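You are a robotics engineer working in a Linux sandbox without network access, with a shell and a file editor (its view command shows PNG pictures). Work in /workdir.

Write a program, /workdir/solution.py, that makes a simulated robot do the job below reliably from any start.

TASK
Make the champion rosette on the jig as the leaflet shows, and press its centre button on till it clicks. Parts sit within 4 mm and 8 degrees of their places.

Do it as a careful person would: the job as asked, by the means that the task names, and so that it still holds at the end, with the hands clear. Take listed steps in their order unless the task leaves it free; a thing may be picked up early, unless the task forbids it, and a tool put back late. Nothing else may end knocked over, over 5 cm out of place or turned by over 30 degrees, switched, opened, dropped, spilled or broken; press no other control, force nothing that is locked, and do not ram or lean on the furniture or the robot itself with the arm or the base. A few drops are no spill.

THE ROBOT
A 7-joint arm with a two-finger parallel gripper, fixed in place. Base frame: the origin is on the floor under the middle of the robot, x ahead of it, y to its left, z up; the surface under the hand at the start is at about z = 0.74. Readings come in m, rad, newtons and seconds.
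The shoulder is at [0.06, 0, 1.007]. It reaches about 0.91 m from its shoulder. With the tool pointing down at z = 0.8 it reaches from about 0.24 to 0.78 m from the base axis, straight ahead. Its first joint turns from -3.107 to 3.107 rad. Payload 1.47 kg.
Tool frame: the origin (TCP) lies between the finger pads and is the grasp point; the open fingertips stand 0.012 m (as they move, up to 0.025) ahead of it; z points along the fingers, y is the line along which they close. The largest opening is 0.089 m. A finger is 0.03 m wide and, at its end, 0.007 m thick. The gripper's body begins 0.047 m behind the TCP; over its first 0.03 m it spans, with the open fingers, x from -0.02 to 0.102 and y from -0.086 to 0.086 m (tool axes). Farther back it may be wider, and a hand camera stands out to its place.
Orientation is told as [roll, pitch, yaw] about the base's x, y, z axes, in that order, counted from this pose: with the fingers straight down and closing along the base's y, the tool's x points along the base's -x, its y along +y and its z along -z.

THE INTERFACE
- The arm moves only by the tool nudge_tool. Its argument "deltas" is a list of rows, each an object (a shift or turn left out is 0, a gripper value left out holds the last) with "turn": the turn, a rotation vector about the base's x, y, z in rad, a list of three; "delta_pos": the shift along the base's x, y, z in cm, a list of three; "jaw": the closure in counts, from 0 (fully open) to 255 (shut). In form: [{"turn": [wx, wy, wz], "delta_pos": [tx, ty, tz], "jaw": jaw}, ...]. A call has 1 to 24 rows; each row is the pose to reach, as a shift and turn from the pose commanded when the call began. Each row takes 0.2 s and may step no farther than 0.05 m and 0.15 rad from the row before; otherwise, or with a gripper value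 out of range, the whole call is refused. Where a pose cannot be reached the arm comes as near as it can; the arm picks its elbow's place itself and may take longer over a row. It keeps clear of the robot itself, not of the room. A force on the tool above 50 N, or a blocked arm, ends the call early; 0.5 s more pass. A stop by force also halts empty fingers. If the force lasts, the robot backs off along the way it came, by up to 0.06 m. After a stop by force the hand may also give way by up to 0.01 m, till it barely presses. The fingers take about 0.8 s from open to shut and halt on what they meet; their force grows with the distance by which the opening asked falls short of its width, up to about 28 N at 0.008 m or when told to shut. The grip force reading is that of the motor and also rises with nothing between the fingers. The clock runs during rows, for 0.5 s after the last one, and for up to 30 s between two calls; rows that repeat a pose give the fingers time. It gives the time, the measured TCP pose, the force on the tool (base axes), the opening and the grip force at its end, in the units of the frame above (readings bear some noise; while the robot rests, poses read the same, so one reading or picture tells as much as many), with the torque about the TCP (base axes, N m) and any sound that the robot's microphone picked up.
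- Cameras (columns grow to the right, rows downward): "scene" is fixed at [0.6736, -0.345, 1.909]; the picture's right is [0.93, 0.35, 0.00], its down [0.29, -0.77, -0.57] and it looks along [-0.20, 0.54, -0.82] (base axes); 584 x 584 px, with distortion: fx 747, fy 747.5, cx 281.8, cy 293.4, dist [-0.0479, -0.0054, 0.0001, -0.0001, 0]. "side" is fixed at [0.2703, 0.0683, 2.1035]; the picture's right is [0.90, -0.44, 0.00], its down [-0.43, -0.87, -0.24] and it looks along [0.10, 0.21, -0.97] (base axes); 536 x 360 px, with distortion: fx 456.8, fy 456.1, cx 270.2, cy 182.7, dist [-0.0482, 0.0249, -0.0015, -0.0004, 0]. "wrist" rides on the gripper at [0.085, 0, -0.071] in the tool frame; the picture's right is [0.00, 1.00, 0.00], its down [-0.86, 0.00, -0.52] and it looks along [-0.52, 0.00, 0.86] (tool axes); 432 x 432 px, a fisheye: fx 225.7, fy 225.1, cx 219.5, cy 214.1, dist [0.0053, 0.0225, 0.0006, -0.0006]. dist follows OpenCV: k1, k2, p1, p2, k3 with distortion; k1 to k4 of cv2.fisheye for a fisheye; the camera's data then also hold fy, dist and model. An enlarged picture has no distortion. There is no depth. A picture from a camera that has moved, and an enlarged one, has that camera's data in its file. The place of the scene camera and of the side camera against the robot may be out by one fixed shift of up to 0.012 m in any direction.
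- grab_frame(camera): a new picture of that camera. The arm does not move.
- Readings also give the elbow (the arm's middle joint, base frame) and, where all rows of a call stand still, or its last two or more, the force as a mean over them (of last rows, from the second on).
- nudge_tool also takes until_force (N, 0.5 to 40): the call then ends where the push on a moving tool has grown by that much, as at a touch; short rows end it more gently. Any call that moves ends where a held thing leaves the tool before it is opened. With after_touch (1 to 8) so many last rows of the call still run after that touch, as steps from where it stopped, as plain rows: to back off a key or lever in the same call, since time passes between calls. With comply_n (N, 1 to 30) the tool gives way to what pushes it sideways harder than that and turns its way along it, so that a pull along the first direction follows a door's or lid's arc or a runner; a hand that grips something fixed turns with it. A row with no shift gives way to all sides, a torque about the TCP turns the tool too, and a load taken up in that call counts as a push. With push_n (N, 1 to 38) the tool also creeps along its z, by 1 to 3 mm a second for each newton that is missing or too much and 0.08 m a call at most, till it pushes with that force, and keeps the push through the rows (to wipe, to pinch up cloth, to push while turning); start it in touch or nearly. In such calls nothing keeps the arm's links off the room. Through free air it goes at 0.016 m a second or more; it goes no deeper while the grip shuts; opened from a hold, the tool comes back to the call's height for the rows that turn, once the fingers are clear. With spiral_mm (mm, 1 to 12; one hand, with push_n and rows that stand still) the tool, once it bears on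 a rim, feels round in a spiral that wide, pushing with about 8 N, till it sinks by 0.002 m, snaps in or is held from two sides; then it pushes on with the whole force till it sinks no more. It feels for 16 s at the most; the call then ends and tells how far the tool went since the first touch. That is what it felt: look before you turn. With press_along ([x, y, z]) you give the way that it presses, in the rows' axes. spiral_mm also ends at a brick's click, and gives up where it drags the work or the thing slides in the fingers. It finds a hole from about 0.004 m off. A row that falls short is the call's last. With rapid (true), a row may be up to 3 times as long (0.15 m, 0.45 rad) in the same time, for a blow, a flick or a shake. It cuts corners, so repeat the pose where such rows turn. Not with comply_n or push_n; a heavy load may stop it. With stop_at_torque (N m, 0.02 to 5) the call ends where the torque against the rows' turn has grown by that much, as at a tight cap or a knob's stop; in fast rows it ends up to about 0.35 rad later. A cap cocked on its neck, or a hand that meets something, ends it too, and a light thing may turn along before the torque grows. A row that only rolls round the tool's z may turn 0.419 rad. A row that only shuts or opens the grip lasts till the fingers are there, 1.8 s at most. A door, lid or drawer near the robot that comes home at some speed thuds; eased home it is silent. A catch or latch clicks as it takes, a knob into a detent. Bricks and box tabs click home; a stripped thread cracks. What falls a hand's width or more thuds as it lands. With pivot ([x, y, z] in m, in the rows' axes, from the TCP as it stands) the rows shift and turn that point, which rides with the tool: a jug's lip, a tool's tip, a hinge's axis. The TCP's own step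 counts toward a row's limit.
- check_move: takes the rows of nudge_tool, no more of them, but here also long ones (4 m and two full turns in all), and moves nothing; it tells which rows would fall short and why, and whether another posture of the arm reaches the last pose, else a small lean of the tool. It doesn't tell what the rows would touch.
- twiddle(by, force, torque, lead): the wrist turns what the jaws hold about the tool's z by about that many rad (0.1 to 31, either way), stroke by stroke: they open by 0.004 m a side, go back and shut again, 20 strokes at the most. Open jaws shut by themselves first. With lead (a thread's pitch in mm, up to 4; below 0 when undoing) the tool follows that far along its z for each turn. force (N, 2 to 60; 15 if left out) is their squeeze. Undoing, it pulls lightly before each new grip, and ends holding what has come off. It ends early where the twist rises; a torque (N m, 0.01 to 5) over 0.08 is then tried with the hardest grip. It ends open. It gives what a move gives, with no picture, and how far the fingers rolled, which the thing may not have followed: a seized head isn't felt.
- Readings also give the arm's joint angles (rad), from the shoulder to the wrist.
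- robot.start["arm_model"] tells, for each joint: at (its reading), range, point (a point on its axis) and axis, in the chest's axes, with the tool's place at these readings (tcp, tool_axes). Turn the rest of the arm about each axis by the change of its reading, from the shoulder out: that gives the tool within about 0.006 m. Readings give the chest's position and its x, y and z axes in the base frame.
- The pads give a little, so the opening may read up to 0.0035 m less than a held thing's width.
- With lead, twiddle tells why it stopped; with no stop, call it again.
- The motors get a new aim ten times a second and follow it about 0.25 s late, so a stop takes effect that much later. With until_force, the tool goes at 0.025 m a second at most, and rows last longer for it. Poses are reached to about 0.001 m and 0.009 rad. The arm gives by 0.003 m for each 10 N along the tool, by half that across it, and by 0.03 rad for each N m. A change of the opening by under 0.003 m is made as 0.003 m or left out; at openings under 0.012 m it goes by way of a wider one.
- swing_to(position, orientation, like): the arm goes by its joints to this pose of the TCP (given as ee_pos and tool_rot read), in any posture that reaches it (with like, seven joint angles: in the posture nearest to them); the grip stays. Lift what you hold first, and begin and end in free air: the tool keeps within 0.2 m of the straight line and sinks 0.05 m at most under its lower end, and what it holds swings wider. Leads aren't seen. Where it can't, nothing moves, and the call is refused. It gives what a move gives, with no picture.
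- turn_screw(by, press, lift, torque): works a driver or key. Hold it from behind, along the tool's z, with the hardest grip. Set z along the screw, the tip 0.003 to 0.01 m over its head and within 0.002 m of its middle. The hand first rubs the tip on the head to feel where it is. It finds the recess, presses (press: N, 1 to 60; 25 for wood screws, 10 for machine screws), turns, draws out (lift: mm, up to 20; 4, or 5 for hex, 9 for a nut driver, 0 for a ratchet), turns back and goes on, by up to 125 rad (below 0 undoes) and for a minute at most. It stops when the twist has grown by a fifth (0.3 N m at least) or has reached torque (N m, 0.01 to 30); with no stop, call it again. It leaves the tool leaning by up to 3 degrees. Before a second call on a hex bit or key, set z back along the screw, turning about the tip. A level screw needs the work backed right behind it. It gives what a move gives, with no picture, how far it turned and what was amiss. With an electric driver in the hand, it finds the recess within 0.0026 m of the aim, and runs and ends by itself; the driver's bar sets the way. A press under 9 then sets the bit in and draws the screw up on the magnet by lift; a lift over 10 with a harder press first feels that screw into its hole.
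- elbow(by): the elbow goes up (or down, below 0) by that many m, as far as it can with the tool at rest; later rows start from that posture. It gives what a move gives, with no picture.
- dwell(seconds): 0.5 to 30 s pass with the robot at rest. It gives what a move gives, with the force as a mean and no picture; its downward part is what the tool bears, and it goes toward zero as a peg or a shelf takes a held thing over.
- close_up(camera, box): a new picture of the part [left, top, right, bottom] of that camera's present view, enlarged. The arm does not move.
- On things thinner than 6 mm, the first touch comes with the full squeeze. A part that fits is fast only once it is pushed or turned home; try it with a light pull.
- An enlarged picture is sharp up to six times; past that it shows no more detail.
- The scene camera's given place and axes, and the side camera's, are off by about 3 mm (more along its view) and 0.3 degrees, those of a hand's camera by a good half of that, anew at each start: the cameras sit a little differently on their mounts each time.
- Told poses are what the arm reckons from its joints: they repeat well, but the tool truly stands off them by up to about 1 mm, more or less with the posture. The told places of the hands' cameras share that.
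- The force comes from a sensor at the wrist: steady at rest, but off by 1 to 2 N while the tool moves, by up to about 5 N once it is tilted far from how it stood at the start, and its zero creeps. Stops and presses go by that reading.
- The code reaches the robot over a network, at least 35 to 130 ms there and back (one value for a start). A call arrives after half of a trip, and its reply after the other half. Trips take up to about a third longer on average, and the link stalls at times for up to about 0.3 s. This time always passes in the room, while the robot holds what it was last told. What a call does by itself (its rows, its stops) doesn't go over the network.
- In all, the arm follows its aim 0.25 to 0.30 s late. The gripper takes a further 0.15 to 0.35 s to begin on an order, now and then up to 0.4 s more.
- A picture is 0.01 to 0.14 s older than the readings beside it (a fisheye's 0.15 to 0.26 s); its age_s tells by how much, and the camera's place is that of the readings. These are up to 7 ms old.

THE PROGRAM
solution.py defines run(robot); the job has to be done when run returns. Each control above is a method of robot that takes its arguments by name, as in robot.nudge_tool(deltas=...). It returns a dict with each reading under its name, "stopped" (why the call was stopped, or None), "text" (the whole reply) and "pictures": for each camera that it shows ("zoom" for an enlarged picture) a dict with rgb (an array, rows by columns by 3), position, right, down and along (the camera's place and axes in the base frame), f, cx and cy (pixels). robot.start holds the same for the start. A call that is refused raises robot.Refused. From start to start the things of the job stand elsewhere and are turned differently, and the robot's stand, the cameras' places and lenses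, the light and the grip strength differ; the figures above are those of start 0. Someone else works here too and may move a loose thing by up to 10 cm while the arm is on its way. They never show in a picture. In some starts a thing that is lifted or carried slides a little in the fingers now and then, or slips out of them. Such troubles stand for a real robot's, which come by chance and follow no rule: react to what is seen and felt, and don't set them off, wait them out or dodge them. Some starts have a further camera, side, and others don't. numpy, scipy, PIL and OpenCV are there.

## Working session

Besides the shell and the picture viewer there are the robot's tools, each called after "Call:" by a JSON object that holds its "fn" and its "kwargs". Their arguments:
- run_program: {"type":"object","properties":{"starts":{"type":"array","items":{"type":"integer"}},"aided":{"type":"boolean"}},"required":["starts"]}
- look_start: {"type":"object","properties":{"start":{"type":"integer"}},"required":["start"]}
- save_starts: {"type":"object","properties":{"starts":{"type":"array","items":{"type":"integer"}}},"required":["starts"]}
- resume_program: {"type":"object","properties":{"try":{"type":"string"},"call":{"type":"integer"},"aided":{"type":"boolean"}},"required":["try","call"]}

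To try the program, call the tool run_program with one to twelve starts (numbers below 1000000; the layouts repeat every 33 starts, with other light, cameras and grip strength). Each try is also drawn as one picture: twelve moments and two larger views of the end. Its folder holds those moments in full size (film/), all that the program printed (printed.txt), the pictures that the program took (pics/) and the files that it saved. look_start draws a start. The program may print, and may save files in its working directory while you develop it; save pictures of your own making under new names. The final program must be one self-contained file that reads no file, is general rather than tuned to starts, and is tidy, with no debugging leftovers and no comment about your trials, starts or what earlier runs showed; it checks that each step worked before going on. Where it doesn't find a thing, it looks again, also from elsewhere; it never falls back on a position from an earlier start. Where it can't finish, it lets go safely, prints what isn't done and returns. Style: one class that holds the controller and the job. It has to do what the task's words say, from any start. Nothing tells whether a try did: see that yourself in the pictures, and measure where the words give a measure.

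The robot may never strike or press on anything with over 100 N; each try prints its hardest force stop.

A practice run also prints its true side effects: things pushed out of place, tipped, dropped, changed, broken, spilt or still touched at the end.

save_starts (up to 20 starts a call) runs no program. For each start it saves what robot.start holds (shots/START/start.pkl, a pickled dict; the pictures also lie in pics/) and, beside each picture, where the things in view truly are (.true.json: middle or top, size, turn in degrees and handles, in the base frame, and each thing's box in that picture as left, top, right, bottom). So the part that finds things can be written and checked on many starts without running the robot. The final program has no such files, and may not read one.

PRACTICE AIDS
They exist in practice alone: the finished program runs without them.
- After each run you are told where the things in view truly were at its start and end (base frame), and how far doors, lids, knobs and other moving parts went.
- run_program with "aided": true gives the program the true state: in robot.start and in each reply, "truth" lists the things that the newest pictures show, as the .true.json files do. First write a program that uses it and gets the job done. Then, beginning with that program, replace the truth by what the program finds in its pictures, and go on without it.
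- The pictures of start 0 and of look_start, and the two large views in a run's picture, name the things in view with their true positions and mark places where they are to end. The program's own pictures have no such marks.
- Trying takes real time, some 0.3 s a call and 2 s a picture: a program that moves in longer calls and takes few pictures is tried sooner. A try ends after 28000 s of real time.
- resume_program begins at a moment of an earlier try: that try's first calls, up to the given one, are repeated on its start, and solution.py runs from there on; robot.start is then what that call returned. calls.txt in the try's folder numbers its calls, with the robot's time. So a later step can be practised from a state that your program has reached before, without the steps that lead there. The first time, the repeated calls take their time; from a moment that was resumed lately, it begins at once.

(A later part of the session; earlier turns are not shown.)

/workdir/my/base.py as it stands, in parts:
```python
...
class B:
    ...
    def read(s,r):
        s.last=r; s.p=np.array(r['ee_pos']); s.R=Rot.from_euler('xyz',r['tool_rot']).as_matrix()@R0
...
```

View /tmp/a.png

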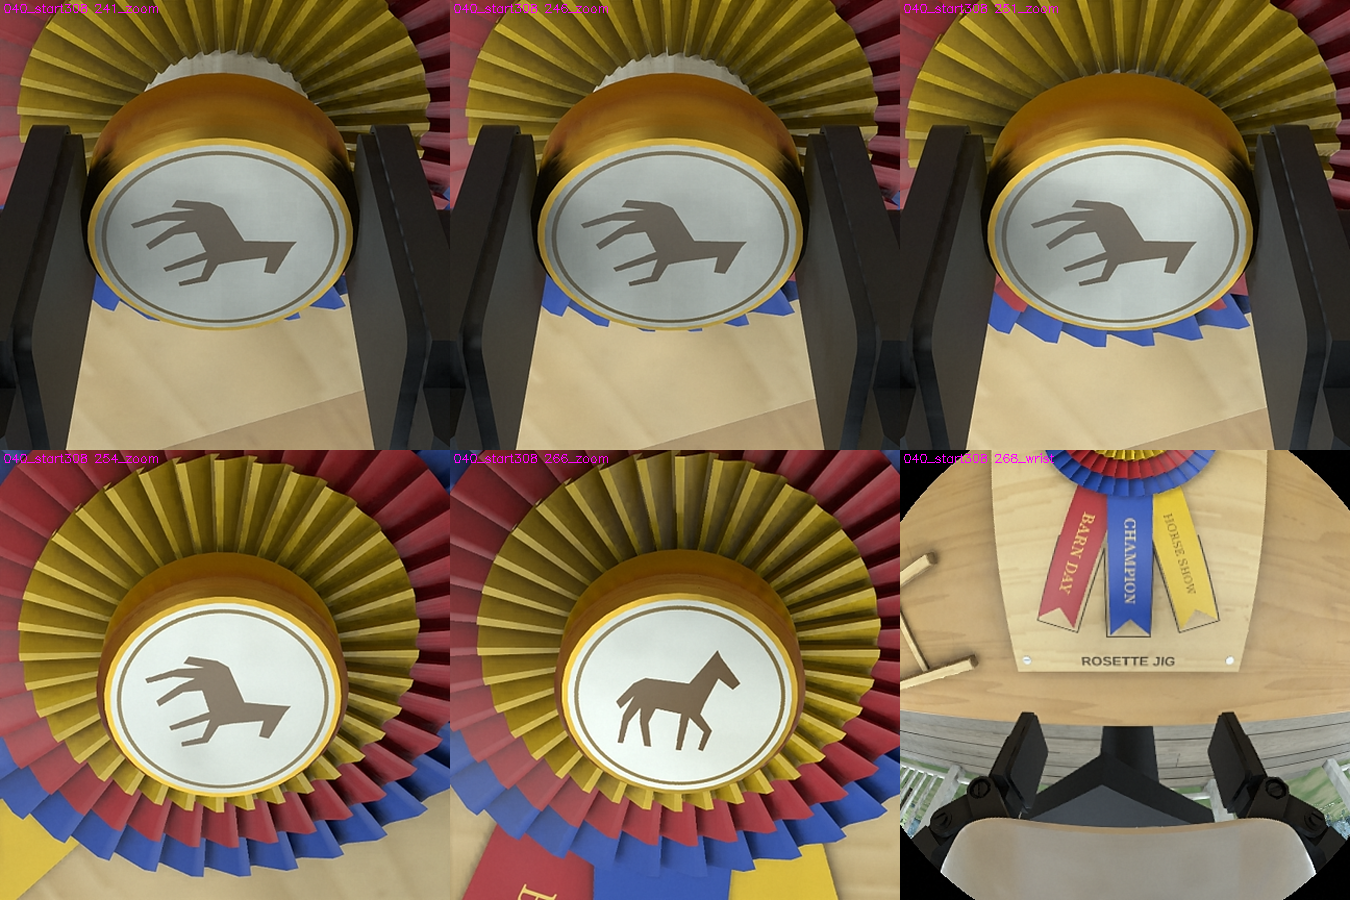

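View /workdir/runs/040_start318/film.png

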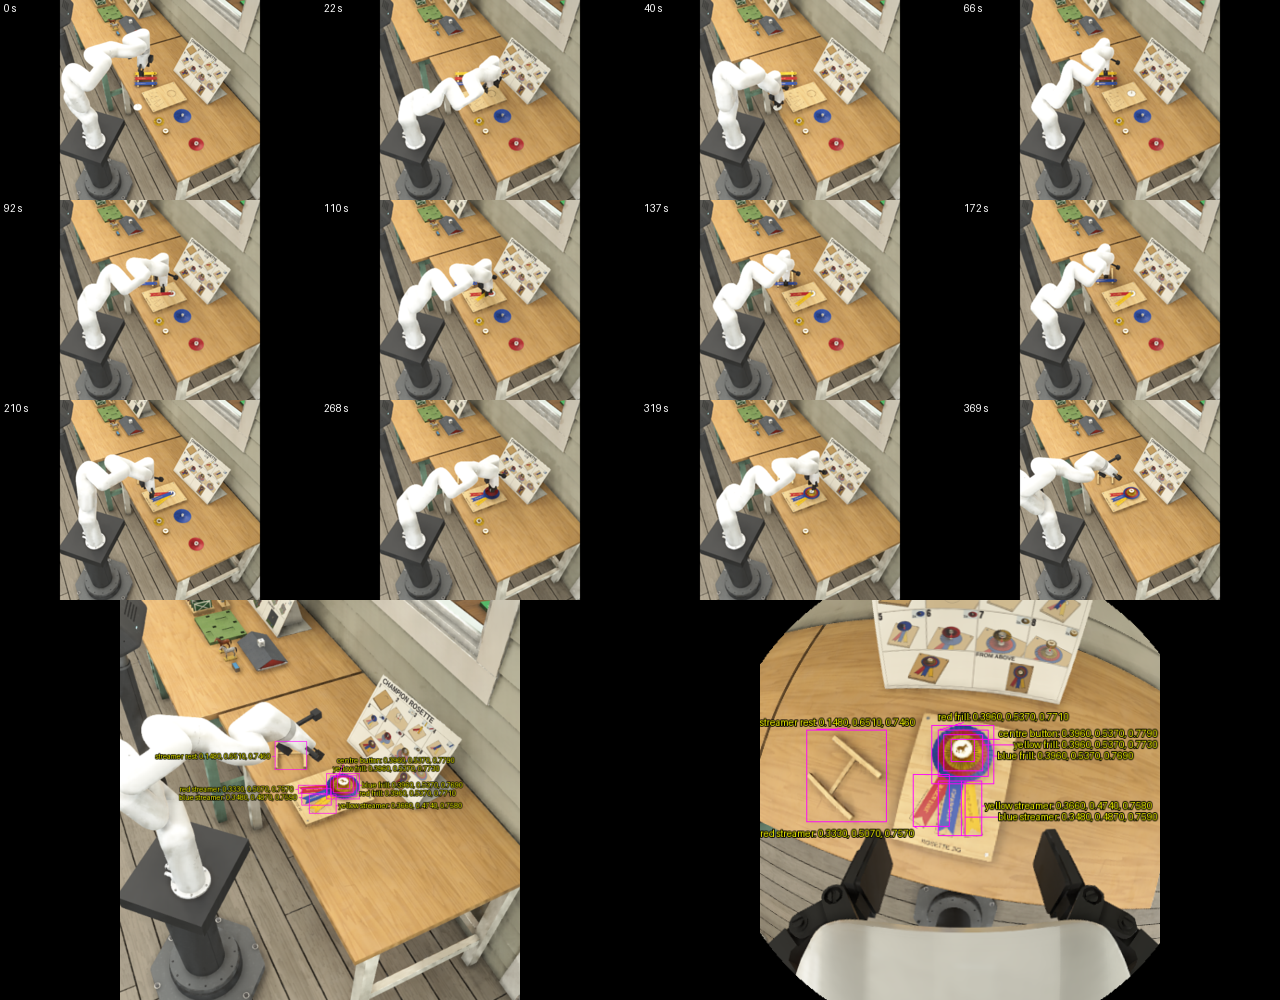

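```bash
cd /workdir && cmp solution.py my/solution_040.py && echo SAME && python3 -c "import ast,sys; t=ast.parse(open('solution.py').read()); print([type(n).__name__+':'+getattr(n,'name','') for n in t.body if isinstance(n,(ast.ClassDef,ast.FunctionDef))])" && grep -n -i -E "truth|open\(|imwrite|pickle|debug|start [0-9]" solution.py; wc -l solution.py
```

```text
SAME
['ClassDef:RosetteMaker', 'FunctionDef:run']
1342 solution.py
```

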